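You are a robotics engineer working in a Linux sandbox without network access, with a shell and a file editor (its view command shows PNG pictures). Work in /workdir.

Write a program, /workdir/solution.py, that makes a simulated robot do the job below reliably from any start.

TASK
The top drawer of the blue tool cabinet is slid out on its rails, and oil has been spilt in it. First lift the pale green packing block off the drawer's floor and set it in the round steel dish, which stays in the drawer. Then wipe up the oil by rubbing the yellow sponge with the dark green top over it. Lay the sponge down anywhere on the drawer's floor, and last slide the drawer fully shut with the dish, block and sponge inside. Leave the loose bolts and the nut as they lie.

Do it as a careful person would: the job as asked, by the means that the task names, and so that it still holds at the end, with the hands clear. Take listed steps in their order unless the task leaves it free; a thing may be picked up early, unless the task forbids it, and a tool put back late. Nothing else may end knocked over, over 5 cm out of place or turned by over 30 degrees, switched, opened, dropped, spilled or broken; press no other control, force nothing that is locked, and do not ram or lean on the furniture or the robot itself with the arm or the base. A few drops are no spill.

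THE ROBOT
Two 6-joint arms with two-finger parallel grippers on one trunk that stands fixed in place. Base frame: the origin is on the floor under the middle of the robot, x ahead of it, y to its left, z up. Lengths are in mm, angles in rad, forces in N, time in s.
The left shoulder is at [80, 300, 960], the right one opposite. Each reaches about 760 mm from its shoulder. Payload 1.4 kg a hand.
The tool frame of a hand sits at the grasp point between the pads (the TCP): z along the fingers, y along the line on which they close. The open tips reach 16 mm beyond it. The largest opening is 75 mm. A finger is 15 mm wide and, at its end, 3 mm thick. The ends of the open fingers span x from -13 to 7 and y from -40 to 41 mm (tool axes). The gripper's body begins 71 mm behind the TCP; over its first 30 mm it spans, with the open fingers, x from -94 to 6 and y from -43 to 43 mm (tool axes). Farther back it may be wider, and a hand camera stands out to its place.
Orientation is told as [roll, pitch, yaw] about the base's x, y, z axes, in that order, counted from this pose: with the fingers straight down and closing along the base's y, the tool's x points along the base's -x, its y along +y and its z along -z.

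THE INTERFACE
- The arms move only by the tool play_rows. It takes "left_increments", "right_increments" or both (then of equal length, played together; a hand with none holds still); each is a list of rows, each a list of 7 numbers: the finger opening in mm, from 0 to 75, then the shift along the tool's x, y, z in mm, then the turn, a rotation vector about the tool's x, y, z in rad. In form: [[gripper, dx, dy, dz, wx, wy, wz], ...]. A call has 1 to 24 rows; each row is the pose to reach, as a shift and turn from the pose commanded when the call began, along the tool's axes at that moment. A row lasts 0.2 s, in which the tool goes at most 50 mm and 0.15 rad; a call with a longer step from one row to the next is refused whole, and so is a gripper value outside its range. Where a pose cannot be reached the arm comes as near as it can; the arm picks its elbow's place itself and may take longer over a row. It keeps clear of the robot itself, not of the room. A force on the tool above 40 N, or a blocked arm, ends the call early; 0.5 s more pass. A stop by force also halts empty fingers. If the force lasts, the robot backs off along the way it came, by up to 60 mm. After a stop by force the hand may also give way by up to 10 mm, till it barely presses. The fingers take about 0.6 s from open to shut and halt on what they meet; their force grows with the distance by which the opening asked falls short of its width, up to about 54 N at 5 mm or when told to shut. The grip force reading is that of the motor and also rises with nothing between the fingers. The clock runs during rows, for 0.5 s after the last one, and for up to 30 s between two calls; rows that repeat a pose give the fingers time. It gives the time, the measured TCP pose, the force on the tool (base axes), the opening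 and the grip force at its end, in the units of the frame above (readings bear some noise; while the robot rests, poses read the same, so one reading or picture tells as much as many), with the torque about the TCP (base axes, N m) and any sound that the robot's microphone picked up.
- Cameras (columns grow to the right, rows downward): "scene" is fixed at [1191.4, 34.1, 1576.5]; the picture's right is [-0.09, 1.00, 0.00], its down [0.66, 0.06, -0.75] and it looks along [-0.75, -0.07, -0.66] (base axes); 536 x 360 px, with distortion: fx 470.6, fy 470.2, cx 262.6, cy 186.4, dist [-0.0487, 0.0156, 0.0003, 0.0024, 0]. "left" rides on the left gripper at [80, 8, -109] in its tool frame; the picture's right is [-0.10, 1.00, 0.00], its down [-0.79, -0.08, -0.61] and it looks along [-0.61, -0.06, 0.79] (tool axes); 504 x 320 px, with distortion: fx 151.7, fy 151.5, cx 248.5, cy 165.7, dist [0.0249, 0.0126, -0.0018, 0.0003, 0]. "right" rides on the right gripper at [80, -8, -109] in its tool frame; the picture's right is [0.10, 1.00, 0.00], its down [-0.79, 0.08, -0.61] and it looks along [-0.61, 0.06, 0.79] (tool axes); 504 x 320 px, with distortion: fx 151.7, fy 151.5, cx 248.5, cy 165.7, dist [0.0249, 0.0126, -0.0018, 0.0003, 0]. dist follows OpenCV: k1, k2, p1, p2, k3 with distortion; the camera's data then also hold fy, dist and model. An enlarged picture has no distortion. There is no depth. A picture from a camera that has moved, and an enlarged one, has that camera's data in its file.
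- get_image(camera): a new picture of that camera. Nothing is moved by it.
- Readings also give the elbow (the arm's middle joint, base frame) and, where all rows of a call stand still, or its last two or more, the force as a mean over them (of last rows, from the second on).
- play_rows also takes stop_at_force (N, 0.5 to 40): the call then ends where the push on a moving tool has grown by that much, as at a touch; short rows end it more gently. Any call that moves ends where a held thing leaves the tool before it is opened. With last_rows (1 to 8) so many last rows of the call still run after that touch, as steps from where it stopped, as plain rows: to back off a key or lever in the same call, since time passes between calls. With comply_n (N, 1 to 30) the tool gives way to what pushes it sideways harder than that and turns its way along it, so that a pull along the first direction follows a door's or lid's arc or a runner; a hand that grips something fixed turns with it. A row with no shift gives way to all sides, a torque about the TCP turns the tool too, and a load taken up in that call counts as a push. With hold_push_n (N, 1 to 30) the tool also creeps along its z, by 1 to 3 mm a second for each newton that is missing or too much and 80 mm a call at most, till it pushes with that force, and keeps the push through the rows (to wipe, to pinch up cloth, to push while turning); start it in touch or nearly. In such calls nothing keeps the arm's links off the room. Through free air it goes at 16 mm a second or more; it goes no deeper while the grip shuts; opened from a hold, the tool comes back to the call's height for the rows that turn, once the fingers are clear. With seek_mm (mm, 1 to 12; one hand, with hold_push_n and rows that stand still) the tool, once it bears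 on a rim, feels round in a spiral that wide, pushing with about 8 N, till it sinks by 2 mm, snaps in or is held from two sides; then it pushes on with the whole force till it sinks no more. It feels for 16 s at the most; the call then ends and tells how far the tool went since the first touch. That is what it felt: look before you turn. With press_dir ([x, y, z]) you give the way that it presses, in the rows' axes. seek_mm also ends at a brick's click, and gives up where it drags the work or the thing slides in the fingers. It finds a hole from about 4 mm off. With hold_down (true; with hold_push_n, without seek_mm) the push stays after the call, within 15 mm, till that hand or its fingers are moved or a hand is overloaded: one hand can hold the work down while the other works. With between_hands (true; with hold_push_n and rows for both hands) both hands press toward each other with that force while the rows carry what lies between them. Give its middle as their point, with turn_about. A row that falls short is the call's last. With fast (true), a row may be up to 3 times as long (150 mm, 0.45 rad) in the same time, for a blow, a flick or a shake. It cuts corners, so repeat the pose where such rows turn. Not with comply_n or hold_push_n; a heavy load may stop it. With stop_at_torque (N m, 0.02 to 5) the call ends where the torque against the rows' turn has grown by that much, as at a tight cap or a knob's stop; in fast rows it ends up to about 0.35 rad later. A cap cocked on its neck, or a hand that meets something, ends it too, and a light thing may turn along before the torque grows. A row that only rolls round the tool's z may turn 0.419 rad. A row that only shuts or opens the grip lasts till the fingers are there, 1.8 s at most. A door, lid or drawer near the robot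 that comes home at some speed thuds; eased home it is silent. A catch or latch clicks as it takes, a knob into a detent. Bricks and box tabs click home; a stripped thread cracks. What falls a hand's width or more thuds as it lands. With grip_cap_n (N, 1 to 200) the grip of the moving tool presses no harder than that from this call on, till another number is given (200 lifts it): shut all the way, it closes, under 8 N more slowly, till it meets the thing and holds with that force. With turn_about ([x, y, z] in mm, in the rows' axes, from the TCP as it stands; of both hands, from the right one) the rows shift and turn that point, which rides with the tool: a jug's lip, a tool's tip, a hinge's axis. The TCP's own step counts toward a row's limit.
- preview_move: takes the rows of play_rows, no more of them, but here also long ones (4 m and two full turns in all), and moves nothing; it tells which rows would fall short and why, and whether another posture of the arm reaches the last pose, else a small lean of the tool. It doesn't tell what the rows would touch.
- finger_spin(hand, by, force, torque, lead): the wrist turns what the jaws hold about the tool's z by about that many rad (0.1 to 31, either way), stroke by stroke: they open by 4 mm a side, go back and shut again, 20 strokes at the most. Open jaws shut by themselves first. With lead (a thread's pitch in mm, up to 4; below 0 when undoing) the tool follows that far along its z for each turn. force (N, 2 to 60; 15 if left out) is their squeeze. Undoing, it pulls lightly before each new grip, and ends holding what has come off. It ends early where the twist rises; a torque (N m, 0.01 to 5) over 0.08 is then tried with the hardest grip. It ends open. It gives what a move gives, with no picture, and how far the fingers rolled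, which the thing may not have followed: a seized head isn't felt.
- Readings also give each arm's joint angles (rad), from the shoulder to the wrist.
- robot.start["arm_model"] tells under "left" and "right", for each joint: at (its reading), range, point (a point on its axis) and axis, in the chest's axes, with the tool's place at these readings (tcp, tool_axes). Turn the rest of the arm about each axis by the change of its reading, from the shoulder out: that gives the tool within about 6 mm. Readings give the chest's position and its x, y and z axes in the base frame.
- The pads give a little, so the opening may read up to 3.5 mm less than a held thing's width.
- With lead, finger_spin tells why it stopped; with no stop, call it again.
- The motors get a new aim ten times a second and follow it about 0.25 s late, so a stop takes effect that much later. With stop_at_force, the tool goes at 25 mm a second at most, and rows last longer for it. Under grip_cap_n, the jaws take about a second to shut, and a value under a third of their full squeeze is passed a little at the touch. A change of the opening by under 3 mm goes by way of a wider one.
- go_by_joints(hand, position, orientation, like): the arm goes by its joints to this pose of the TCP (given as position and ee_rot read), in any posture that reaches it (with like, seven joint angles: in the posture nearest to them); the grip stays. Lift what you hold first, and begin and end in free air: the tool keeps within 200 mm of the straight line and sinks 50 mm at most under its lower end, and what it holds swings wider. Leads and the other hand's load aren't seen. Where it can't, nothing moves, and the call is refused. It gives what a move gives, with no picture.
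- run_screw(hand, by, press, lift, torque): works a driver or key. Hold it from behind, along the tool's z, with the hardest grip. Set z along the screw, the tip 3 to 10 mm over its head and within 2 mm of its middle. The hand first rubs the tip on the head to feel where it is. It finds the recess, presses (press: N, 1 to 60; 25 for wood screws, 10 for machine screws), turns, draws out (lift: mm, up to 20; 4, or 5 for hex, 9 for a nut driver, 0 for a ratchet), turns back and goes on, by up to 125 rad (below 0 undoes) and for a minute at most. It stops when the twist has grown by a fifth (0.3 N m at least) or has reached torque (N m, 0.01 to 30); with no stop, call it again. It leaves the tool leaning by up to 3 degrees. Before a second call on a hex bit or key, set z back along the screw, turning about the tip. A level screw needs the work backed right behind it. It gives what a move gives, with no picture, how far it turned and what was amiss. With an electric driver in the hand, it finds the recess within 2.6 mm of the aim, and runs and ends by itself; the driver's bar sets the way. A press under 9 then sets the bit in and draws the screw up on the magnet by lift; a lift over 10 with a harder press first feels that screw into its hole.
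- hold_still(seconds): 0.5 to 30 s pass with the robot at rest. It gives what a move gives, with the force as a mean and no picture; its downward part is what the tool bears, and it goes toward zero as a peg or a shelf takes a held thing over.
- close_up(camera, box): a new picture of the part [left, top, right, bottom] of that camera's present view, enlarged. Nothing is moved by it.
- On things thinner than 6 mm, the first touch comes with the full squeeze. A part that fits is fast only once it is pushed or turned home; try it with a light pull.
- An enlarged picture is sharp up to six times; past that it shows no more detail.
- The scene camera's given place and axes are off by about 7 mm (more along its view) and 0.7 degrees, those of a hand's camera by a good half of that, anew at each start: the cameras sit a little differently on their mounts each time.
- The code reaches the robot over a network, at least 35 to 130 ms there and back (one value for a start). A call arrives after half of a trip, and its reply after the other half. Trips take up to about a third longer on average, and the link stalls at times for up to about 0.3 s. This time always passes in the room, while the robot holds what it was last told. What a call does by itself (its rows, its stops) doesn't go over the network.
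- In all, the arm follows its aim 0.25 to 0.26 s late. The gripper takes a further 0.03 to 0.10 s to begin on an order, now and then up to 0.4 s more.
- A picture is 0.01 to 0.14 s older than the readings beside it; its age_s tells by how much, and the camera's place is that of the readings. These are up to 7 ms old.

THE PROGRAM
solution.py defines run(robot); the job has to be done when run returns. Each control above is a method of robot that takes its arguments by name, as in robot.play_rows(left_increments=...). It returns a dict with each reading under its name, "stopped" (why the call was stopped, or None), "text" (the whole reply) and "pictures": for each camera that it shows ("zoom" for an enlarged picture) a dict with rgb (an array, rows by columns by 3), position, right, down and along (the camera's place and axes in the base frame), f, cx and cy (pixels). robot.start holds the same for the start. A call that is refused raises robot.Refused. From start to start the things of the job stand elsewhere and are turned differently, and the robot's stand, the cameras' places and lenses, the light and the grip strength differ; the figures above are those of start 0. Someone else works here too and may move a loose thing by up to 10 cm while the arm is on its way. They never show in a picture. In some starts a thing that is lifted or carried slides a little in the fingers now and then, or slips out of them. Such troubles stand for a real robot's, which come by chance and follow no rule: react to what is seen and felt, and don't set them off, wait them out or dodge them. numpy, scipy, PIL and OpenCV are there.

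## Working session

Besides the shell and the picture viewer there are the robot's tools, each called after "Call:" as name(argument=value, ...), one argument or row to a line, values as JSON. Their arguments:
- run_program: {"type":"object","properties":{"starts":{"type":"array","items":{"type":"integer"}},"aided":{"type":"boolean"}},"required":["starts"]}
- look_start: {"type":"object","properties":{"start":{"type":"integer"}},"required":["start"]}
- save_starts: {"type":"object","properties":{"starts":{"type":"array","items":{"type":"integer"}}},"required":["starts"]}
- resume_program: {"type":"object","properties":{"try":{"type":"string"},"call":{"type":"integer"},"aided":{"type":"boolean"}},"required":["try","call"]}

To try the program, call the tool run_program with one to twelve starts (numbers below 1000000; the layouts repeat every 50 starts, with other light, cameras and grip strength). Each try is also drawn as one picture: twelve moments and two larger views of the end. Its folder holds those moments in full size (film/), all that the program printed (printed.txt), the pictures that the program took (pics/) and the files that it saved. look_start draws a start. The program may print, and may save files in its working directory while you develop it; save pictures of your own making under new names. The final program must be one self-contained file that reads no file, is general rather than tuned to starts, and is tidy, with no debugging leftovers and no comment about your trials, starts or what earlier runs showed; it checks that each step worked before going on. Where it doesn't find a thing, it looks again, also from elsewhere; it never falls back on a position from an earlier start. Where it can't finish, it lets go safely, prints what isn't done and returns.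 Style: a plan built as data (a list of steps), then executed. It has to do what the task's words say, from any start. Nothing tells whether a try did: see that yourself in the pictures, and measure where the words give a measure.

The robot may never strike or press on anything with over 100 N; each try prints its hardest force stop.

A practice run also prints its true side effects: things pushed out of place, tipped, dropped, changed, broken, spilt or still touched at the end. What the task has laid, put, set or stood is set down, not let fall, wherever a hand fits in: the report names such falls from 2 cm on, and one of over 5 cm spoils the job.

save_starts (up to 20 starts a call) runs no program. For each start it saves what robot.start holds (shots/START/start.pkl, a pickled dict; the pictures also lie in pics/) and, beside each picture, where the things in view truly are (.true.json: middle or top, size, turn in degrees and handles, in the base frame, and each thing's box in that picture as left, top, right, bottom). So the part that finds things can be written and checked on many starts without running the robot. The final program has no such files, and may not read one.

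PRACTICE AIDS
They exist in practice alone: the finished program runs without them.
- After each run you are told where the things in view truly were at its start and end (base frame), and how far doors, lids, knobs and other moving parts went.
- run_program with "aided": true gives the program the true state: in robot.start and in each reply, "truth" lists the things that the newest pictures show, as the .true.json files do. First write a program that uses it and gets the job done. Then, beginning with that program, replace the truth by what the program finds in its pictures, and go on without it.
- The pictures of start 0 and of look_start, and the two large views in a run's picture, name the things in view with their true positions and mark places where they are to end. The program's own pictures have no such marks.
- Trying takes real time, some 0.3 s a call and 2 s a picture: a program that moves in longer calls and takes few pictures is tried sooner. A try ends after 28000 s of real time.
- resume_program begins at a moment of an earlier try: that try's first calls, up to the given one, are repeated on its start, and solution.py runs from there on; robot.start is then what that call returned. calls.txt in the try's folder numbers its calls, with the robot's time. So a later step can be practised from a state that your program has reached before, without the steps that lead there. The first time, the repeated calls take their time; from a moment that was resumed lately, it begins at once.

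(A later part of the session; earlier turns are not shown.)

```bash
cd /workdir; cat dev/see.py
```

```text
def corners(low, high):
    return np.array([[x, y, z] for x in (low[0], high[0]) for y in (low[1], high[1]) for z in (low[2], high[2])], float)


def slab(length, width, radius, heights):
    """Corner points of a rounded rectangle at each of the heights."""
    angle = np.radians([[a + b for b in (0, 45, 90)] for a in (0, 90, 180, 270)])
    centre = np.array([[1, 1], [-1, 1], [-1, -1], [1, -1]]) * [length / 2 - radius, width / 2 - radius]
    flat = (centre[:, None] + radius * np.stack([np.cos(angle), np.sin(angle)], -1)).reshape(-1, 2)
    return np.vstack([np.c_[flat, np.full(len(flat), z)] for z in heights])


SHAPES = {"block": np.vstack([corners((-36, -20, 0), (36, 20, 0)), corners((-30, -14, 16), (30, 14, 16))])[::2],
          "sponge": slab(92, 62, 7, (25, 31))}


def refine(residuals, guess, steps, sigmas, scale, rounds=8, expected=None):
    """Robust least squares, with a prior of the given widths round the guess."""
    x, prior = np.array(guess, float), 1 / np.square(sigmas)
    expected = x.copy() if expected is None else expected
    for _ in range(rounds):
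        error = residuals(x) / scale
        slope = np.stack([(residuals(x + h) - residuals(x - h)) / (2 * scale * h.sum()) for h in np.diag(steps)], 1)
        weight = 1 / (1 + error ** 2) ** 1.5 * min(1.0, 150 / len(error))
        x -= np.linalg.solve(slope.T @ (slope * weight[:, None]) + np.diag(prior),
                             slope.T @ (error * weight) + prior * (x - expected))
    return x


def blocked(eye, points, boxes):
    """Whether a box lies on the line from the eye to each point."""
    hit = np.zeros(np.broadcast(eye, points).shape[:-1], bool)
    way = points - eye + 1e-6
    for low, high in boxes:
        first, second = (low - eye) / way, (high - eye) / way
        hit |= np.maximum(np.minimum(first, second).max(-1), 0) < np.minimum(np.maximum(first, second).min(-1), 1)
    return hit


class View:
    """A picture freed of distortion and colour cast, with its camera."""

    def __init__(self, picture):
        rgb, self.f, self.centre = picture["rgb"], picture["f"], np.array([picture["cx"], picture["cy"]])
        self.axes = np.array([picture["right"], picture["down"], picture["along"]], float)
        self.position = np.array(picture["position"], float)
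        if picture.get("dist") is not None:
            lens = np.array([[self.f, 0, self.centre[0]], [0, self.f, self.centre[1]], [0, 0, 1]])
            true_lens = lens.copy()
            true_lens[1, 1] = picture.get("fy", self.f)
            maps = cv2.initUndistortRectifyMap(true_lens, np.array(picture["dist"], float), None, lens, rgb.shape[1::-1], cv2.CV_32F)
            rgb = cv2.remap(rgb, *maps, cv2.INTER_LINEAR, borderMode=cv2.BORDER_REPLICATE)
        self.rgb = rgb
        colour = cv2.GaussianBlur(rgb.astype(np.float32), (0, 0), 0.7)
        self.light = colour.mean(2)
        grey = (self.light > 25) & (self.light < 230) & (np.ptp(colour, axis=2) < 0.22 * self.light)
        if grey.sum() > 500:
            colour /= np.median(colour[grey] / self.light[grey, None], 0)
        red, green, blue = np.moveaxis(np.log(colour + 8), 2, 0)
        self.green, self.blue = green - red, blue - green
        self.covered = np.zeros(self.light.shape, np.uint8)

    def corrected(self, tilt, shift):
        view = copy.copy(self)
        view.axes, view.position = self.axes @ turn(tilt).T, self.position + shift
        return view

    def depth(self, points):
        return (points - self.position) @ self.axes[2]

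    def project(self, points):
        seen = (points - self.position) @ self.axes.T
        return seen[..., :2] / np.maximum(seen[..., 2:], 1) * self.f + self.centre

    def onto(self, pixels, height):
        way = (pixels - self.centre) / self.f @ self.axes[:2] + self.axes[2]
        return self.position + way * ((height - self.position[2]) / np.minimum(way[..., 2:], -1e-3))

    def sample(self, image, pixels, outside=0.0):
        grid = pixels.reshape(-1, pixels.shape[-2], 2).astype(np.float32)
        return cv2.remap(image, grid, None, cv2.INTER_LINEAR, borderValue=outside).reshape(pixels.shape[:-1])

    def cover(self, groups, margin):
        """Mark the outline of each group of balls as hidden."""
        ring = about_z(np.arange(8) * np.pi / 4)[:, :, 0] @ self.axes
        for balls in groups:
            points = (balls[:, None, :3] + ring * (balls[:, 3, None, None] + margin)).reshape(-1, 3)
            points = points[self.depth(points) > 15]
            if len(points) > 2:
                cv2.fillConvexPoly(self.covered, cv2.convexHull(self.project(points).astype(np.int32)), 1)

    def shows(self, points, drawer, margin=4.0):
        """Whether each point is in the picture, behind neither the robot nor the furniture."""
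        boxes = drawer.boxes()[:len(SLIDING) + 1] + np.array([[-margin], [margin]])
        pixels = self.project(points)
        inside = np.all((pixels > 2) & (pixels < np.array(self.light.shape[::-1]) - 3), -1)
        free = self.sample(self.covered, pixels) == 0
        return inside & free & ~blocked(drawer.local(self.position), drawer.local(points), boxes)

    def blueness(self):
        return np.where(self.blue > 0.02, np.clip((self.blue + self.green - 0.12) / 0.24, 0, 1), 0).astype(np.float32)


def paint_cabinet(view, drawer, slid=0.0):
    """How blue each pixel would be, with the drawer slid in that far."""
    inner, outer = 204 - slid, 219 - slid
    parts = [[(((-600, -338, 500), (-162, 338, 950)), 255), (((-600, -342, 933), (FACE, 342, 960)), 255),
              (((-600, -330, 960), (-164, 330, 960)), 0), (((-164, -342, 960), (FACE, 342, 969)), 255),
              (((-550, 330, 960), (FACE, 342, 969)), 255), (((-550, -342, 960), (FACE, -330, 969)), 255)],
             [(((-162, -304, 790), (max(inner, -162), 304, 897)), 0)],
             [(((inner, -315, 789), (outer, 315, 931)), 255)], [(((outer, -298, 912), (HANDLE - slid, 298, 927)), 0)]]
    if drawer.local(view.position)[0] > -162:
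        parts[0].insert(1, (((-162, -304, 790), (-162, 304, 933)), 0))
    nearest = int(np.searchsorted([-162, max(inner, -162), outer], drawer.local(view.position)[0]))
    rows, columns = view.light.shape
    canvas = np.zeros((3 * rows, 3 * columns), np.uint8)
    for index in [*range(nearest), *range(3, nearest, -1), nearest]:
        for box, value in parts[index]:
            outline = (view.project(drawer.world(corners(*box))) * 3 + 1) * 16
            cv2.fillConvexPoly(canvas, cv2.convexHull(outline.astype(np.int32)), value, cv2.LINE_8, 4)
    return cv2.resize(canvas, (columns, rows), interpolation=cv2.INTER_AREA).astype(np.float32) / 255


def find_drawer(view):
    """The open drawer, from the blue edges of its front and of the cabinet's top; None if they don't show."""
    blue, cell = view.blueness(), 6
    grid = np.stack(np.meshgrid(np.arange(-300, 1500, cell), np.arange(-1000, 1000, cell), indexing="ij"), -1)
    flat = {z: cv2.GaussianBlur(view.sample(blue, view.project(np.dstack([grid, np.full(grid.shape[:2], z)]))), (0, 0), 1)
            for z in (930, 968)}
    across, back = np.arange(-300, 301, 30), np.arange(-200, -450, -30)
    marks = ([(211, v, 930, 1) for v in across] + [(243, v, 930, -1) for v in across[::2]]
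             + [(-158, v, 968, 1) for v in across] + [(-195, v, 968, -1) for v in across[::2]]
             + [(u, v, 968, 1) for u in back for v in (-336, 336)] + [(u, v, 968, -0.5) for u in back for v in (-305, 305)]
             + [(211, v, 930, w) for v, w in ((-308, 2), (308, 2), (-345, -2), (345, -2))])
    marks, best = np.array(marks, float), (0, None)
    for heading in np.radians(np.arange(90, 270, 2)):
        shifts = np.rint((marks[:, :3] @ about_z(heading).T)[:, :2] / cell).astype(int)
        score = sum(w * flat[int(z)][110 + i:190 + i, 105 + j:230 + j] for (i, j), (_, _, z, w) in zip(shifts, marks))
        if score.max() > best[0]:
            i, j = np.unravel_index(score.argmax(), score.shape)
            best = (score.max(), [*grid[110 + i, 105 + j], heading])
    if best[1] is None:
        return None
    guess = x = np.r_[best[1], 0, 0, 0]

    def painted(x, blur):
        return cv2.GaussianBlur(paint_cabinet(view.corrected([x[3], x[4], 0], x[5] * UP), Drawer(*x[:3])), (0, 0), blur)

    for blur in (4.0, 2.0, 1.2):
        edges = (np.abs(painted(x, blur) - 0.5) < 0.47) & (view.covered == 0)
        if edges.sum() < 500:
            return None
        seen = cv2.GaussianBlur(blue, (0, 0), blur)[edges]
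        x = refine(lambda x: painted(x, blur)[edges] - seen, x, [1.5, 1.5, 0.004, 0.002, 0.002, 1.5],
                   [50, 50, 0.1, 0.008, 0.008, 6], 0.2, 5, guess)
    near = (np.abs(painted(x, 4.0) - 0.5) < 0.48) & (view.covered == 0)
    if not np.corrcoef(painted(x, 1.0)[near], blue[near])[0, 1] > 0.55:
        return None
    return Drawer(*x[:3]), np.array([x[3], x[4], 0]), x[5] * UP


def find_slide(view, drawer):
    """How far the drawer has slid in."""
    blue, free = view.blueness(), view.covered == 0

    def misfit(slid):
        return np.square(paint_cabinet(view, drawer, slid) - blue)[free].sum()

    rough = min(np.linspace(0, TRAVEL, 51), key=misfit)
    return min(np.clip(rough + np.arange(-6, 7), 0, TRAVEL), key=misfit)


class Sighting:
    """Where a thing lies, and the lean and height error of the hand whose camera saw it."""

    def __init__(self, x, shown):
        self.centre, self.axes, self.shown = np.array([x[0], x[1], FLOOR]), about_z(x[2]), shown
        self.lean, self.rise = np.array([x[3], x[4], 0.0]), x[5]

    def world(self, points):
        return points @ self.axes.T + self.centre


def green_patches(view, name):
    """Masks of the patches with the block's pale green or the sponge's dark green, largest first."""
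    tint = view.blue + 0.61 * view.green
    smooth = cv2.GaussianBlur(np.where(view.green > 0.07, tint, 0), (0, 0), 1.5)
    greenish = (view.blue < -0.15 * view.green) & (view.light > 14)
    mask = greenish & ((view.green > 0.085) & (smooth > -0.008) if name == "block" else (view.green > 0.15) & (smooth < 0.008))
    mask = cv2.morphologyEx(mask.astype(np.uint8), cv2.MORPH_OPEN, np.ones((3, 3)))
    count, labels, stats, _ = cv2.connectedComponentsWithStats(mask)
    for index in 1 + np.argsort(-stats[1:, 4])[:6]:
        patch = labels == index
        if stats[index, 4] > 40 and (np.median(view.green[patch]) < 0.28 if name == "block" else np.median(tint[patch]) < -0.02):
            yield patch


def find_thing(view, drawer, name, tcp=None, base=0.0):
    """Fit the outline of the block or the sponge; with a hand's TCP, the error of that hand's pose is fitted too."""
    shape, pivot = SHAPES[name], view.position if tcp is None else tcp
    level = FLOOR + base + shape[:, 2].mean()
    sigmas = [300, 300, 3] + ([1e-6] * 3 if tcp is None else [0.05, 0.05, 5])
    inner = np.stack(np.meshgrid(np.linspace(-.85, .85, 9), np.linspace(-.7, .7, 5), [1.0]), -1).reshape(-1, 3) * shape.max(0)

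    def placed(points, x):
        return (points @ about_z(x[2]).T + [x[0], x[1], FLOOR + base - x[5]] - pivot) @ turn([x[3], x[4], 0]) + pivot

    best = (0.55, None)
    for patch in green_patches(view, name):
        middle = view.onto(np.argwhere(patch).mean(0)[::-1], level)
        u, v, _ = drawer.local(middle)
        if not (FACE - 30 < u < FRONT + 30 and abs(v) < SIDE + 30):
            continue
        edge = max(cv2.findContours(patch.astype(np.uint8), cv2.RETR_EXTERNAL, cv2.CHAIN_APPROX_NONE)[0], key=len)[:, 0]
        patch = cv2.fillPoly(np.zeros(patch.shape, np.float32), [edge], 1)
        edge = edge[::len(edge) // 150 + 1].astype(float)
        edge = edge[view.shows(view.onto(edge, level), drawer)]
        if len(edge) < 15:
            continue
        size = view.depth(middle) / view.f

        def outside(x):
            hull = cv2.convexHull(view.project(placed(shape, x)).astype(np.float32))[:, 0].astype(float)
            normal = (np.roll(hull, -1, 0) - hull)[:, ::-1] * [1, -1]
            normal /= np.linalg.norm(normal, axis=1, keepdims=True)
            return (edge @ normal.T - (hull * normal).sum(1)).max(1) * size

        steps, scale = [0.3, 0.3, 0.005, 0.003, 0.003, 0.3], max(1.0, 0.8 * size)
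        starts = [refine(lambda x: outside(np.r_[x, 0, 0, 0]), [*middle[:2], yaw], steps[:3], sigmas[:3], 6.0, 5)
                  for yaw in np.arange(4) * np.pi / 4]
        for guess in sorted(starts, key=lambda x: np.abs(outside(np.r_[x, 0, 0, 0])).mean())[:2]:
            x = refine(outside, np.r_[guess, 0, 0, 0], steps, sigmas, scale, 10)
            top = placed(inner, x)
            shown = view.shows(top, drawer, 0)
            if shown.mean() > 0.3:
                filled = view.sample(patch, view.project(top))[shown].mean()
                match = filled * np.mean(1 / (1 + (outside(x) / (3 * scale)) ** 2))
                if match > best[0]:
                    best = (match, Sighting(x, shown.mean()))
    return best[1]


def find_dish(view, drawer, near=None, reach=130):
    """The middle of the dish, from the round edge of its rim; None if no such edge stands out."""
    shade = np.log(cv2.GaussianBlur(view.light, (0, 0), 1) + 25)
    spokes = about_z(np.arange(60) * np.pi / 30)[:, :, 0]

    def score(centres, width):
        rim = centres[:, None] + (DISH_RADIUS - 1) * spokes + DISH_HEIGHT * UP
        shown = view.shows(rim, drawer)
        ring = np.array([view.sample(shade, view.project(rim + k * width * spokes)) for k in (-1, 0, 1)])
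        slide = width * np.cross(UP, spokes)
        along = np.abs(view.sample(shade, view.project(rim + slide)) - view.sample(shade, view.project(rim - slide)))
        edge = np.clip((np.abs(np.diff(ring, axis=0)).sum(0) - along) / 0.25, 0, 1)
        return (edge * shown).sum(1) / np.maximum(shown.sum(1), 30)

    def mesh(us, vs):
        return np.stack(np.meshgrid(us, vs, [0.0]), -1).reshape(-1, 3)

    centres = drawer.world(mesh(np.arange(FACE + 50, FRONT - 55, 4), np.arange(55 - SIDE, SIDE - 55, 4)) + FLOOR * UP)
    if near is not None:
        centres = centres[np.linalg.norm(centres - near, axis=1) < reach]
    centres = centres[score(centres, 5).argmax()] + mesh(np.arange(-5, 6), np.arange(-5, 6))
    scores = score(centres, 4)
    return centres[scores.argmax()] if scores.max() > 0.55 else None


def find_tips(view, apex):
    """How far (along the picture's right and down) the wedge of the shut fingers shows from its due place."""
    across, down = np.meshgrid(np.arange(-28, 28.1, 0.5), np.arange(-36, 36.1, 0.5))
    shade = view.sample(np.log(view.light + 25), view.project(apex) + np.dstack([across, down]) * view.f / view.depth(apex))
    outside = np.maximum(np.abs(across) - np.interp(down, [0, 15, 20], [2, 6.5, 10]), -down)
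    band = (np.abs(outside) < 2.5) & (down < 20)
    outer, inner = band & (outside > 0), band & (outside < 0)
    score = cv2.filter2D(shade, -1, outer / outer.sum() - inner / inner.sum()) * (np.hypot(across, down) < 14)
    return np.array([across.flat[score.argmax()], down.flat[score.argmax()]]) if score.max() > 0.25 else None


class FloorMap:
    """The drawer's floor from above: which cells show, and which stand out as yellowish or bright."""

    CELL = 2.0

    def __init__(self, view, drawer):
        u, v = np.meshgrid(np.arange(FACE - TRAVEL, FRONT, self.CELL), np.arange(-SIDE, SIDE, self.CELL))
        self.cells = np.dstack([u, v, np.full(u.shape, FLOOR)])
        points = drawer.world(self.cells - [drawer.slid, 0, 0])
        self.shown, pixels = view.shows(points, drawer, 8), view.project(points)

        def relief(image):
            flat = view.sample(image, pixels)
            flat = np.where(self.shown, flat - np.median(flat[self.shown]), 0)
            ground = cv2.medianBlur(np.clip(127 * flat + 127.5, 0, 255).astype(np.uint8), 81) / 127 - 1
            return cv2.GaussianBlur(flat - ground, (0, 0), 1.3) * self.shown

        bright = relief(np.log(view.light + 8))
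        self.yellow, self.bright = (relief(view.blue) < -0.04) & (bright > -0.3), bright > 0.3
        self.marks = cv2.morphologyEx((self.yellow | self.bright).astype(np.uint8), cv2.MORPH_CLOSE, np.ones((3, 3)))
        self.free, self.parts = None, []

    def depth(self, mask):
        return cv2.distanceTransform(np.pad(mask.astype(np.uint8), 1), cv2.DIST_L2, 5)[1:-1, 1:-1] * self.CELL

    def points(self, mask, drawer):
        return drawer.world(self.cells[mask] - [drawer.slid, 0, 0])

    def spill(self):
        """The cells of the broadest patch, if it is broad enough for a spill."""
        depth = self.depth(self.marks)
        labels = cv2.connectedComponents(cv2.morphologyEx(self.marks, cv2.MORPH_OPEN, np.ones((5, 5))))[1]
        return labels == labels.flat[depth.argmax()] if depth.max() > 16 else None

    def traces(self, spill):
        """The cells on and round a spill that are still oily."""
        return (cv2.morphologyEx(self.marks, cv2.MORPH_OPEN, np.ones((5, 5))) > 0) & (self.depth(~spill) < 20)

    def sort_out(self, spill):
        """Tell the bolts and the nut, bright specks away from the spill, from the free floor."""
        specks = self.bright & (self.depth(~spill) > 25)
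        _, labels, stats, _ = cv2.connectedComponentsWithStats(specks.astype(np.uint8))
        self.parts = [labels == index for index in 1 + np.flatnonzero(stats[1:, 4] > 25)]
        self.free = self.depth(self.shown & ~np.any(self.parts + [~self.shown], 0))

    def posts(self, drawer):
        circles = [cv2.minEnclosingCircle(self.points(part, drawer)[:, :2].astype(np.float32)) for part in self.parts]
        return [(x, y, radius, 12.0) for (x, y), radius in circles if radius < 45]

    def room(self, points, drawer):
        """How far the floor is known to be free round each point."""
        column, row, _ = np.moveaxis((drawer.local(points) + [drawer.slid, 0, 0] - self.cells[0, 0]) / self.CELL, -1, 0)
        return ndimage.map_coordinates(self.free, [row, column], order=1)
```

```bash
cd /workdir; cat dev/arm.py dev/plan.py
```

```text
class Setback(Exception):
    """A step went wrong; it may be tried afresh."""


class Hand:
    """One arm. Its poses are told in the scene camera's frame, from which its readings differ by `shift`."""

    def __init__(self, robot, side):
        self.robot, self.side, self.kin = robot, side, Kinematics(robot.start, side)
        self.opening, self.load, self.parked = OPEN, None, False
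        self.shift, self.mount = np.zeros(3), np.zeros(3)
        self.note(robot.start)

    def note(self, reply):
        pos, self.rot = tool_pose(reply, self.side)
        self.pos, self.force = pos - self.shift, np.array(reply[self.side + "_force"])
        self.width, self.text = reply[self.side + "_width"], reply.get("text", "")

    def register(self, change):
        self.shift, self.pos, self.kin.base = self.shift + change, self.pos - change, self.kin.base - change

    def outline(self):
        """Groups of balls that enclose the fingers, the gripper, what it holds, its camera and the arm."""
        balls, count = hand_balls(self.width), len(FINGER)
        groups = [balls[:count], balls[count:2 * count], balls[2 * count:-4], balls[-4:]]
        groups[:0] = [] if self.load is None else [self.load]
        joints = self.kin.joints(self.kin.inverse(self.pos, self.rot)[0])
        return ([np.c_[group[:, :3] @ self.rot.T + self.pos, group[:, 3]] for group in groups]
                + [np.c_[joints[i:i + 2], [42, 42]] for i in range(3)])

    def view(self):
        view = View(self.robot.get_image(camera=self.side)["pictures"][self.side])
        view = view.corrected(np.zeros(3), self.rot @ self.mount - self.shift)
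        view.cover(self.outline()[:-4], 2)
        return view

    def clearance(self, obstacles, pos, rot, opening, landing=True):
        """Per pose: the least gap (mm) to the obstacles, and the room (rad) left in the joints.

        In a landing the fingertips and what they hold may come down to the floor."""
        balls = hand_balls(opening)
        may_land = balls[:, 2] > -30
        if self.load is not None:
            balls, may_land = np.vstack([balls, self.load]), np.r_[may_land, [True] * len(self.load)]
        posture, room = self.kin.inverse(pos, rot)
        _, elbow, pitch, wrist = np.moveaxis(self.kin.joints(posture), -2, 0)
        arm = np.stack([wrist, pitch, 0.7 * pitch + 0.3 * elbow], -2)
        points = np.concatenate([pos[..., None, :] + balls[:, :3] @ np.swapaxes(rot, -1, -2), arm], -2)
        floor = np.where(np.r_[may_land & landing, [False] * 3], np.inf, points[..., 2] - FLOOR)
        sizes = np.r_[balls[:, 3] + 0.05 * np.linalg.norm(balls[:, [0, 2]], axis=1), [ARM_RADIUS] * 3]
        return (np.minimum(obstacles.distance(points), floor) - sizes).min(-1), room

    def play(self, positions, rotations=None, push=None, **options):
        """Pass through these poses, pressing down with `push` newtons if given."""
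        positions = np.atleast_2d(positions)
        rotations = np.broadcast_to(self.rot if rotations is None else rotations, (len(positions), 3, 3))
        pos, rot, self.parked = self.pos, self.rot, False
        for first in range(0, len(positions), 24):
            places, axes = positions[first:first + 24], rotations[first:first + 24]
            rows = np.c_[np.full(len(places), self.opening), (places - pos) @ rot, Rotation.from_matrix(rot.T @ axes).as_rotvec()]
            if push:
                options.update(hold_push_n=push, press_dir=(-UP @ rot).tolist())
            reply = self.robot.play_rows(**{self.side + "_increments": rows.tolist()}, **options)
            self.note(reply)
            if reply["stopped"]:
                raise Setback(f"the {self.side} arm stopped: {reply['stopped']}")
            pos, rot = places[-1], axes[-1]

    def line(self, pos, rot=None, step=15.0, **options):
        spin = Rotation.from_matrix((self.rot if rot is None else rot) @ self.rot.T).as_rotvec()
        count = int(max(np.linalg.norm(pos - self.pos) / step, np.linalg.norm(spin) * 180 / step)) + 1
        share = np.arange(1, count + 1)[:, None] / count
        self.play(self.pos + share * (pos - self.pos), turn(share * spin) @ self.rot, **options)

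    def settle(self, pos, rot, within=1.5):
        """Go to a pose and work off what friction and sag leave of the way."""
        for _ in range(5):
            self.line(pos, rot, step=5)
            if np.linalg.norm((pos - self.pos) * [1, 1, 0.5]) < within:
                break

    def rise(self, height):
        """Go straight up, as far as the joints allow."""
        heights = np.arange(0, height + 1, 2)
        room = self.kin.inverse(self.pos + heights[:, None] * UP, np.tile(self.rot, (len(heights), 1, 1)))[1]
        goal, rot = self.pos + max(heights[room > -0.04], default=0) * UP, self.rot
        for _ in range(3):
            if goal[2] - self.pos[2] > 5:
                self.line(goal, rot, step=7)

    def touch_down(self):
        """Sink until the hand, or what it holds, bears lightly on something."""
        for _ in range(8):
            height = self.pos[2]
            self.play([self.pos] * 7, push=3)
            if height - self.pos[2] < 6:
                break

    def grip(self, opening, force=200):
        self.opening = opening
        self.play([self.pos] * 6, grip_cap_n=force)

    def route(self, obstacles, goal, margin=25.0):
        """Go to a posture by the joints, with the shoulder raised wherever the way would pass too near."""
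        here = self.kin.inverse(self.pos, self.rot)[0]
        share, lifts = np.linspace(0, 1, 31), np.arange(0, 0.7, 0.01)
        direct, raised = here + share[:, None] * (goal - here), np.array([0, -1, 0, 0, 0, 0])
        poses = self.kin.forward(direct[:, None] + lifts[:, None] * raised)
        gap = self.clearance(obstacles, *poses, max(self.opening, self.width), landing=False)[0]
        along = np.r_[0, np.cumsum(np.linalg.norm(np.diff(poses[0][:, 0], axis=0), axis=1))]
        need = np.minimum(margin, np.minimum(gap[0, 0] + 0.25 * along, gap[-1, 0] + 0.25 * (along[-1] - along)) - 3)
        lift = np.where(gap < need[:, None], lifts + lifts[1], 0).max(1)
        lift = np.minimum(np.maximum.accumulate(lift), np.maximum.accumulate(lift[::-1])[::-1])
        path = np.vstack([here, direct + lift[:, None] * raised, goal])
        pos, rot = self.kin.forward(path)
        turned = Rotation.from_matrix(rot[1:] @ np.swapaxes(rot[:-1], 1, 2)).magnitude()
        rows = np.r_[0, np.cumsum(np.maximum(np.linalg.norm(np.diff(pos, axis=0), axis=1) / margin, turned / 0.1))]
        at = np.linspace(0, rows[-1], int(rows[-1]) + 3)[1:]
        self.play(*self.kin.forward(np.stack([np.interp(at, rows, joint) for joint in path.T], 1)))

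    def go(self, obstacles, pos, rot, margin=25.0, within=4.0):
        self.route(obstacles, self.kin.inverse(pos, rot)[0], margin)
        if np.linalg.norm(pos - self.pos) > within:
            self.settle(pos, rot, within)

    def standoff(self, obstacles, pos, rot, height):
        """The position nearest to `height` above a pose that leaves a wide gap all round."""
        side = np.arange(-60, 61, 12)
        shifts = np.stack(np.meshgrid(side, side, np.arange(0, 150, 10)), -1).reshape(-1, 3)
        places = pos + height * UP + shifts
        gap, room = self.clearance(obstacles, places, np.tile(rot, (len(places), 1, 1)), max(self.opening, self.width))
        return places[np.argmax(6 * np.minimum(gap, 28) + 1500 * np.minimum(room, 0) - np.linalg.norm(shifts, axis=1))]

    def rest_posture(self, wrist=1.1):
        return np.array([0.3 if self.side == "left" else -0.3, -0.45, 2.0, wrist, 0, 0])

    def park(self, obstacles):
        """Rise clear of whatever is at the fingers, and go where the arm hides nothing."""
        if not self.parked:
            self.rise(50)
            self.route(obstacles, self.rest_posture())
            self.parked = True

    def calibrate(self, obstacles):
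        """Learn how the camera sits on its mount, from the shut fingers seen against the ceiling."""
        self.opening = 0.0
        for wrist in (0.0, -0.3, 0.3):
            self.route(obstacles, self.rest_posture(wrist))
            view = self.view()
            offset = find_tips(view, self.pos + self.rot @ [7, 0, 15])
            if offset is not None:
                self.mount -= offset @ view.axes[:2] @ self.rot
                break
        self.opening = OPEN
        self.route(obstacles, self.rest_posture())
        self.parked = True


PAD = np.array([[x, y, z] for y in (-0.5, 0.5) for z, back in ((16, -11), (6, -16), (-4, -22), (-14, -30))
                for x in np.linspace(back, 7, 4)])
SAFE = 4.0


class Hold:
    """Poses of a hand in the frame of the thing that it takes, whose origin lies on the floor."""

    def __init__(self, offset, axes, opening):
        self.offset, self.axes, self.opening = offset, axes, opening

    @classmethod
    def over(cls, angles, spots, opening, height):
        """With the pads over spots (x, y) and the lowest fingertip at a height above the floor."""
        axes = tool_axes(*angles.T)
        return cls(np.c_[spots - apply(axes, [-2, 0, 10])[:, :2], height + tip_depth(axes, opening)], axes, opening)

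    def first(self):
        return Hold(self.offset[0], self.axes[0], self.opening)

    def at(self, centre, axes):
        return centre + apply(axes, self.offset), axes @ self.axes

    def straddle(self, size):
        """How far the pads stay from a box as they come down, and how much of it they then have between them."""
        half = size * [0.5, 0.5, 1]
        beyond = np.abs(self.offset[:, None] + (PAD * [1, self.opening, 1]) @ np.swapaxes(self.axes, 1, 2)) - half + [5, 5, 0]
        gap = np.maximum(np.linalg.norm(np.maximum(beyond[..., :2], 0), axis=-1) - 5, 2 * beyond[..., 2]).min(-1)
        middle, way = self.offset + apply(self.axes, [-2, 0, 10]), self.axes[..., 1] + 1e-6
        first, second = (-half - middle) / way, (half - 4 * UP - middle) / way
        enter, leave = np.minimum(first, second).max(-1), np.maximum(first, second).min(-1)
        return gap, np.minimum(leave, self.opening / 2) - np.maximum(enter, -self.opening / 2)

    def load(self, size):
        """Balls in the tool's frame that stand for the thing held."""
        radius = size[2] / 2
        centres = np.array([[x, y, 0] for x in (-1, 0, 1) for y in (-1, 1)]) * (size / 2 - radius + 2) + radius * UP
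        return np.c_[(centres - self.offset) @ self.axes, np.full(len(centres), radius)]


def comfort(hand, obstacles, pos, rot, opening, rise=40.0):
    """The gap round a hand that comes down to a pose; below SAFE, and falling steeply, where it can't."""
    gap, room = hand.clearance(obstacles, pos, rot, opening)
    room = np.minimum(room, hand.kin.inverse(pos + rise * UP, rot)[1])
    return np.minimum(gap, 15) + 2 * np.minimum(gap - SAFE, 0) + 600 * np.minimum(room, 0) + 50 * np.minimum(room - 0.1, 0)


def strain(values, scales):
    return np.square(values / np.asarray(scales)).sum(-1)


def skew(yaw):
    return np.degrees(np.arcsin(np.abs(np.sin(yaw))))


def best_of(hands, rate, low, high):
    """The hand and the point of a box with the best merit, and their comfort; `rate` gives both."""
    found = [(*search(lambda x: rate(hand, x)[0], low, high), hand) for hand in hands]
    x, _, hand = max(found, key=lambda entry: entry[1])
    return hand, x[None], rate(hand, x[None])[1][0]


def in_dish(dish, block, x):
    """Poses of the block on the dish's floor, from its turn, two tilts and a shift."""
    axes = turn(np.c_[x[:, 1:3], 0 * x[:, 0]]) @ about_z(x[:, 0]) @ block.axes
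    return dish + np.c_[x[:, 3:5], DISH_BASE + np.abs(axes[:, 2, :2]) @ SIZES["block"][:2] / 2], axes


DISH_RANGE, DISH_SCALES = np.array([np.pi, 0.35, 0.35, 14, 14]), [1.8, 0.17, 0.17, 8, 8]


def plan_block_hold(hands, site):
    block, obstacles = site.things["block"], site.obstacles("block")

    def holds(x):
        return Hold.over(x[:, :3], x[:, 3:4] * [1, 0], 56.0, 1)

    def rate(hand, x):
        hold = holds(x)
        pick = comfort(hand, obstacles, *hold.at(block.centre, block.axes), hold.opening)
        place = comfort(hand, obstacles, *hold.at(*in_dish(site.dish, block, x[:, 4:])), 48.0, 55)
        cost = (skew(x[:, 0]) / 7) ** 2 + strain(x[:, 1:], [0.44, 0.1, 12, *DISH_SCALES])
        return np.minimum(pick, place) + 0.2 * (pick + place) - cost, np.minimum(pick, place)

    span = np.array([1.05, 0.26, 24, *DISH_RANGE])
    hand, x, ease = best_of(hands, rate, [-np.pi / 2, *-span], [1.5 * np.pi, *span])
    return hand, holds(x).first(), ease


def plan_block_place(hand, hold, site):
    block, obstacles = site.things["block"], site.obstacles("block")

    def rate(hand, x):
        ease = comfort(hand, obstacles, *hold.at(*in_dish(site.dish, block, x)), 48.0, 55)
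        return ease - strain(x, DISH_SCALES), ease

    _, x, ease = best_of([hand], rate, -DISH_RANGE, DISH_RANGE)
    centre, axes = in_dish(site.dish, block, x)
    return *hold.at(centre[0], axes[0]), ease


def wipe_spots(site):
    """Where the sponge's middle goes: lanes across the drawer, from the innermost outward, each with its two ends."""
    oil = site.drawer.local(site.oil)
    middle, half = (oil.min(0) + oil.max(0)) / 2, np.maximum(np.ptp(oil, axis=0) / 2 - [16, 10, 0], [8, 25, 0])
    lanes = np.linspace(-1, 1, int(half[0] / 7) + 2)
    return site.drawer.world(middle + np.array([[[u, v, 0] for v in (-1, 1)] for u in lanes]) * half)


def wipe_comfort(hand, obstacles, hold, axes, spots):
    ends = spots[[0, -1]].reshape(-1, 3)
    return np.min([comfort(hand, obstacles, *hold.at(spot, axes), 35.0, 20) for spot in ends], 0)


def plan_sponge_hold(hands, site):
    sponge, obstacles, spots = site.things["sponge"], site.obstacles("sponge"), wipe_spots(site)

    def holds(x):
        return Hold.over(np.c_[np.where(x[:, 0] > 0, np.pi, 0), x[:, 1:3]], x[:, 3:4] * [1, 0], OPEN, 7)

    def rate(hand, x):
        hold = holds(x)
        pick = comfort(hand, obstacles, *hold.at(sponge.centre, sponge.axes), OPEN)
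        wipe = wipe_comfort(hand, obstacles, hold, about_z(x[:, 4]) @ sponge.axes, spots)
        return np.minimum(pick, wipe) + 0.2 * (pick + wipe) - strain(x[:, 1:], [0.4, 0.07, 7, 1.8]), np.minimum(pick, wipe)

    span = np.array([1, 0.9, 0.14, 18, np.pi])
    hand, x, ease = best_of(hands, rate, -span, span)
    return hand, holds(x).first(), ease


def plan_wipe(hand, hold, site):
    """How the sponge is best turned for wiping."""
    sponge, obstacles, turns = site.things["sponge"], site.obstacles("sponge"), np.linspace(-np.pi, np.pi, 181)
    ease = wipe_comfort(hand, obstacles, hold, about_z(turns) @ sponge.axes, wipe_spots(site))
    best = np.argmax(ease - (turns / 1.8) ** 2)
    return about_z(turns[best]) @ sponge.axes, ease[best]


def plan_pinch(hands, site):
    """A hold on a corner of the sponge, for where the hand has no room to take it by its middle."""
    sponge, obstacles = site.things["sponge"], site.obstacles("sponge")

    def holds(x):
        return Hold.over(x[:, :3], x[:, 3:5], opening, 2)

    def rate(hand, x):
        hold = holds(x)
        ease = comfort(hand, obstacles, *hold.at(sponge.centre, sponge.axes), opening, 35)
        gap, chord = hold.straddle(SIZES["sponge"])
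        lack = 3 * np.maximum(6 - gap, 0) + np.maximum(36 - chord, 0) + np.maximum(skew(x[:, 0]) - 50, 0)
        return ease - lack - strain(x[:, 1:3], [0.6, 0.2]), ease

    span, found = np.array([np.pi, 1.05, 0.5, 45, 30]), []
    for opening in (OPEN, 58.0):
        hand, x, ease = best_of(hands, rate, -span, span)
        found.append((rate(hand, x)[0][0], hand, holds(x).first(), ease))
    return max(found, key=lambda entry: entry[0])[1:]


def plan_lay(hand, hold, site, here, suits):
    """A pose in which the held sponge lies on free floor; `suits` rates its centres and axes there."""
    obstacles, drawer = site.obstacles("sponge"), site.drawer
    footprint = np.array([[x, y, 0] for x in (-30, 0, 30) for y in (-15, 15)] + [[0, 30, 0], [0, -30, 0]])

    def placed(x):
        return drawer.world(np.c_[x[:, 1:3], np.full(len(x), FLOOR)]), about_z(x[:, 0]) @ here[1]

    def rate(hand, x):
        centres, axes = placed(x)
        room = site.floor.room(centres[:, None] + footprint @ np.swapaxes(axes, 1, 2), drawer).min(1)
        ease = np.minimum(comfort(hand, obstacles, *hold.at(centres, axes), hold.opening), room - 20)
        return ease + suits(centres, axes, x) - strain(centres - here[0], 100) - (x[:, 0] / 0.8) ** 2, ease

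    _, x, ease = best_of([hand], rate, [-np.pi, FACE + 60, 60 - SIDE, -0.7], [np.pi, FRONT - drawer.slid - 40, SIDE - 60, 0.7])
    centres, axes = placed(x)
    return *hold.at(centres[0], axes[0]), ease


def plan_push(hands, site):
    """A pose of the shut fingertips on the handle, from which the arm can follow the drawer all the way in."""
    drawer = site.drawer

    def poses(x, u):
        rot = tool_axes(drawer.heading + np.pi + x[:, 1], -x[:, 2], x[:, 3])
        return drawer.world(np.c_[np.full(len(x), u), x[:, 0], np.full(len(x), HANDLE_Z)]) - apply(rot, [-2, 0, TIP]), rot

    def rate(hand, x):
        stations = np.linspace(HANDLE - drawer.slid + 45, HANDLE - TRAVEL - 40, 4)
        room = np.min([hand.kin.inverse(*poses(x, u))[1] for u in stations], 0)
        gap = hand.clearance(site.obstacles(), *poses(x, HANDLE - drawer.slid + 25), 0.0)[0]
        ease = np.minimum(gap, 20) + 600 * np.minimum(room, 0)
        return ease + 100 * np.minimum(room, 0.25) - strain(x - [0, 0, 0.9, 0], [150, 0.26, 0.17, 0.15]), ease

    hand, x, ease = best_of(hands, rate, [-260, -0.8, 0.6, -0.5], [260, 0.8, 1.3, 0.5])
    pos, rot = poses(x, HANDLE - drawer.slid)
    return hand, pos[0], rot[0], ease


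def plan_survey(hands, obstacles, spot):
    """A pose from which a hand's camera looks down on a spot."""

    def poses(x):
        rot = tool_axes(*x[:, :3].T)
        return spot + x[:, 3:] - apply(rot, [80, 0, -109]), rot

    def rate(hand, x):
        pos, rot = poses(x)
        gap, room = hand.clearance(obstacles, pos, rot, OPEN, landing=False)
        aim = -(apply(rot, [-0.3, 0, 0.95]) * x[:, 3:]).sum(1) / np.linalg.norm(x[:, 3:], axis=1)
        ease = np.minimum(gap, 45) + 600 * np.minimum(room - 0.1, 0)
        return ease + 60 * aim - strain(x[:, 3:], [40, 40, 100]), ease

    hand, x, ease = best_of(hands, rate, [-np.pi, -0.9, -0.6, -200, -200, 220], [np.pi, 0.9, 0.6, 200, 200, 400])
    pos, rot = poses(x)
    return hand, pos[0], rot[0], ease
```

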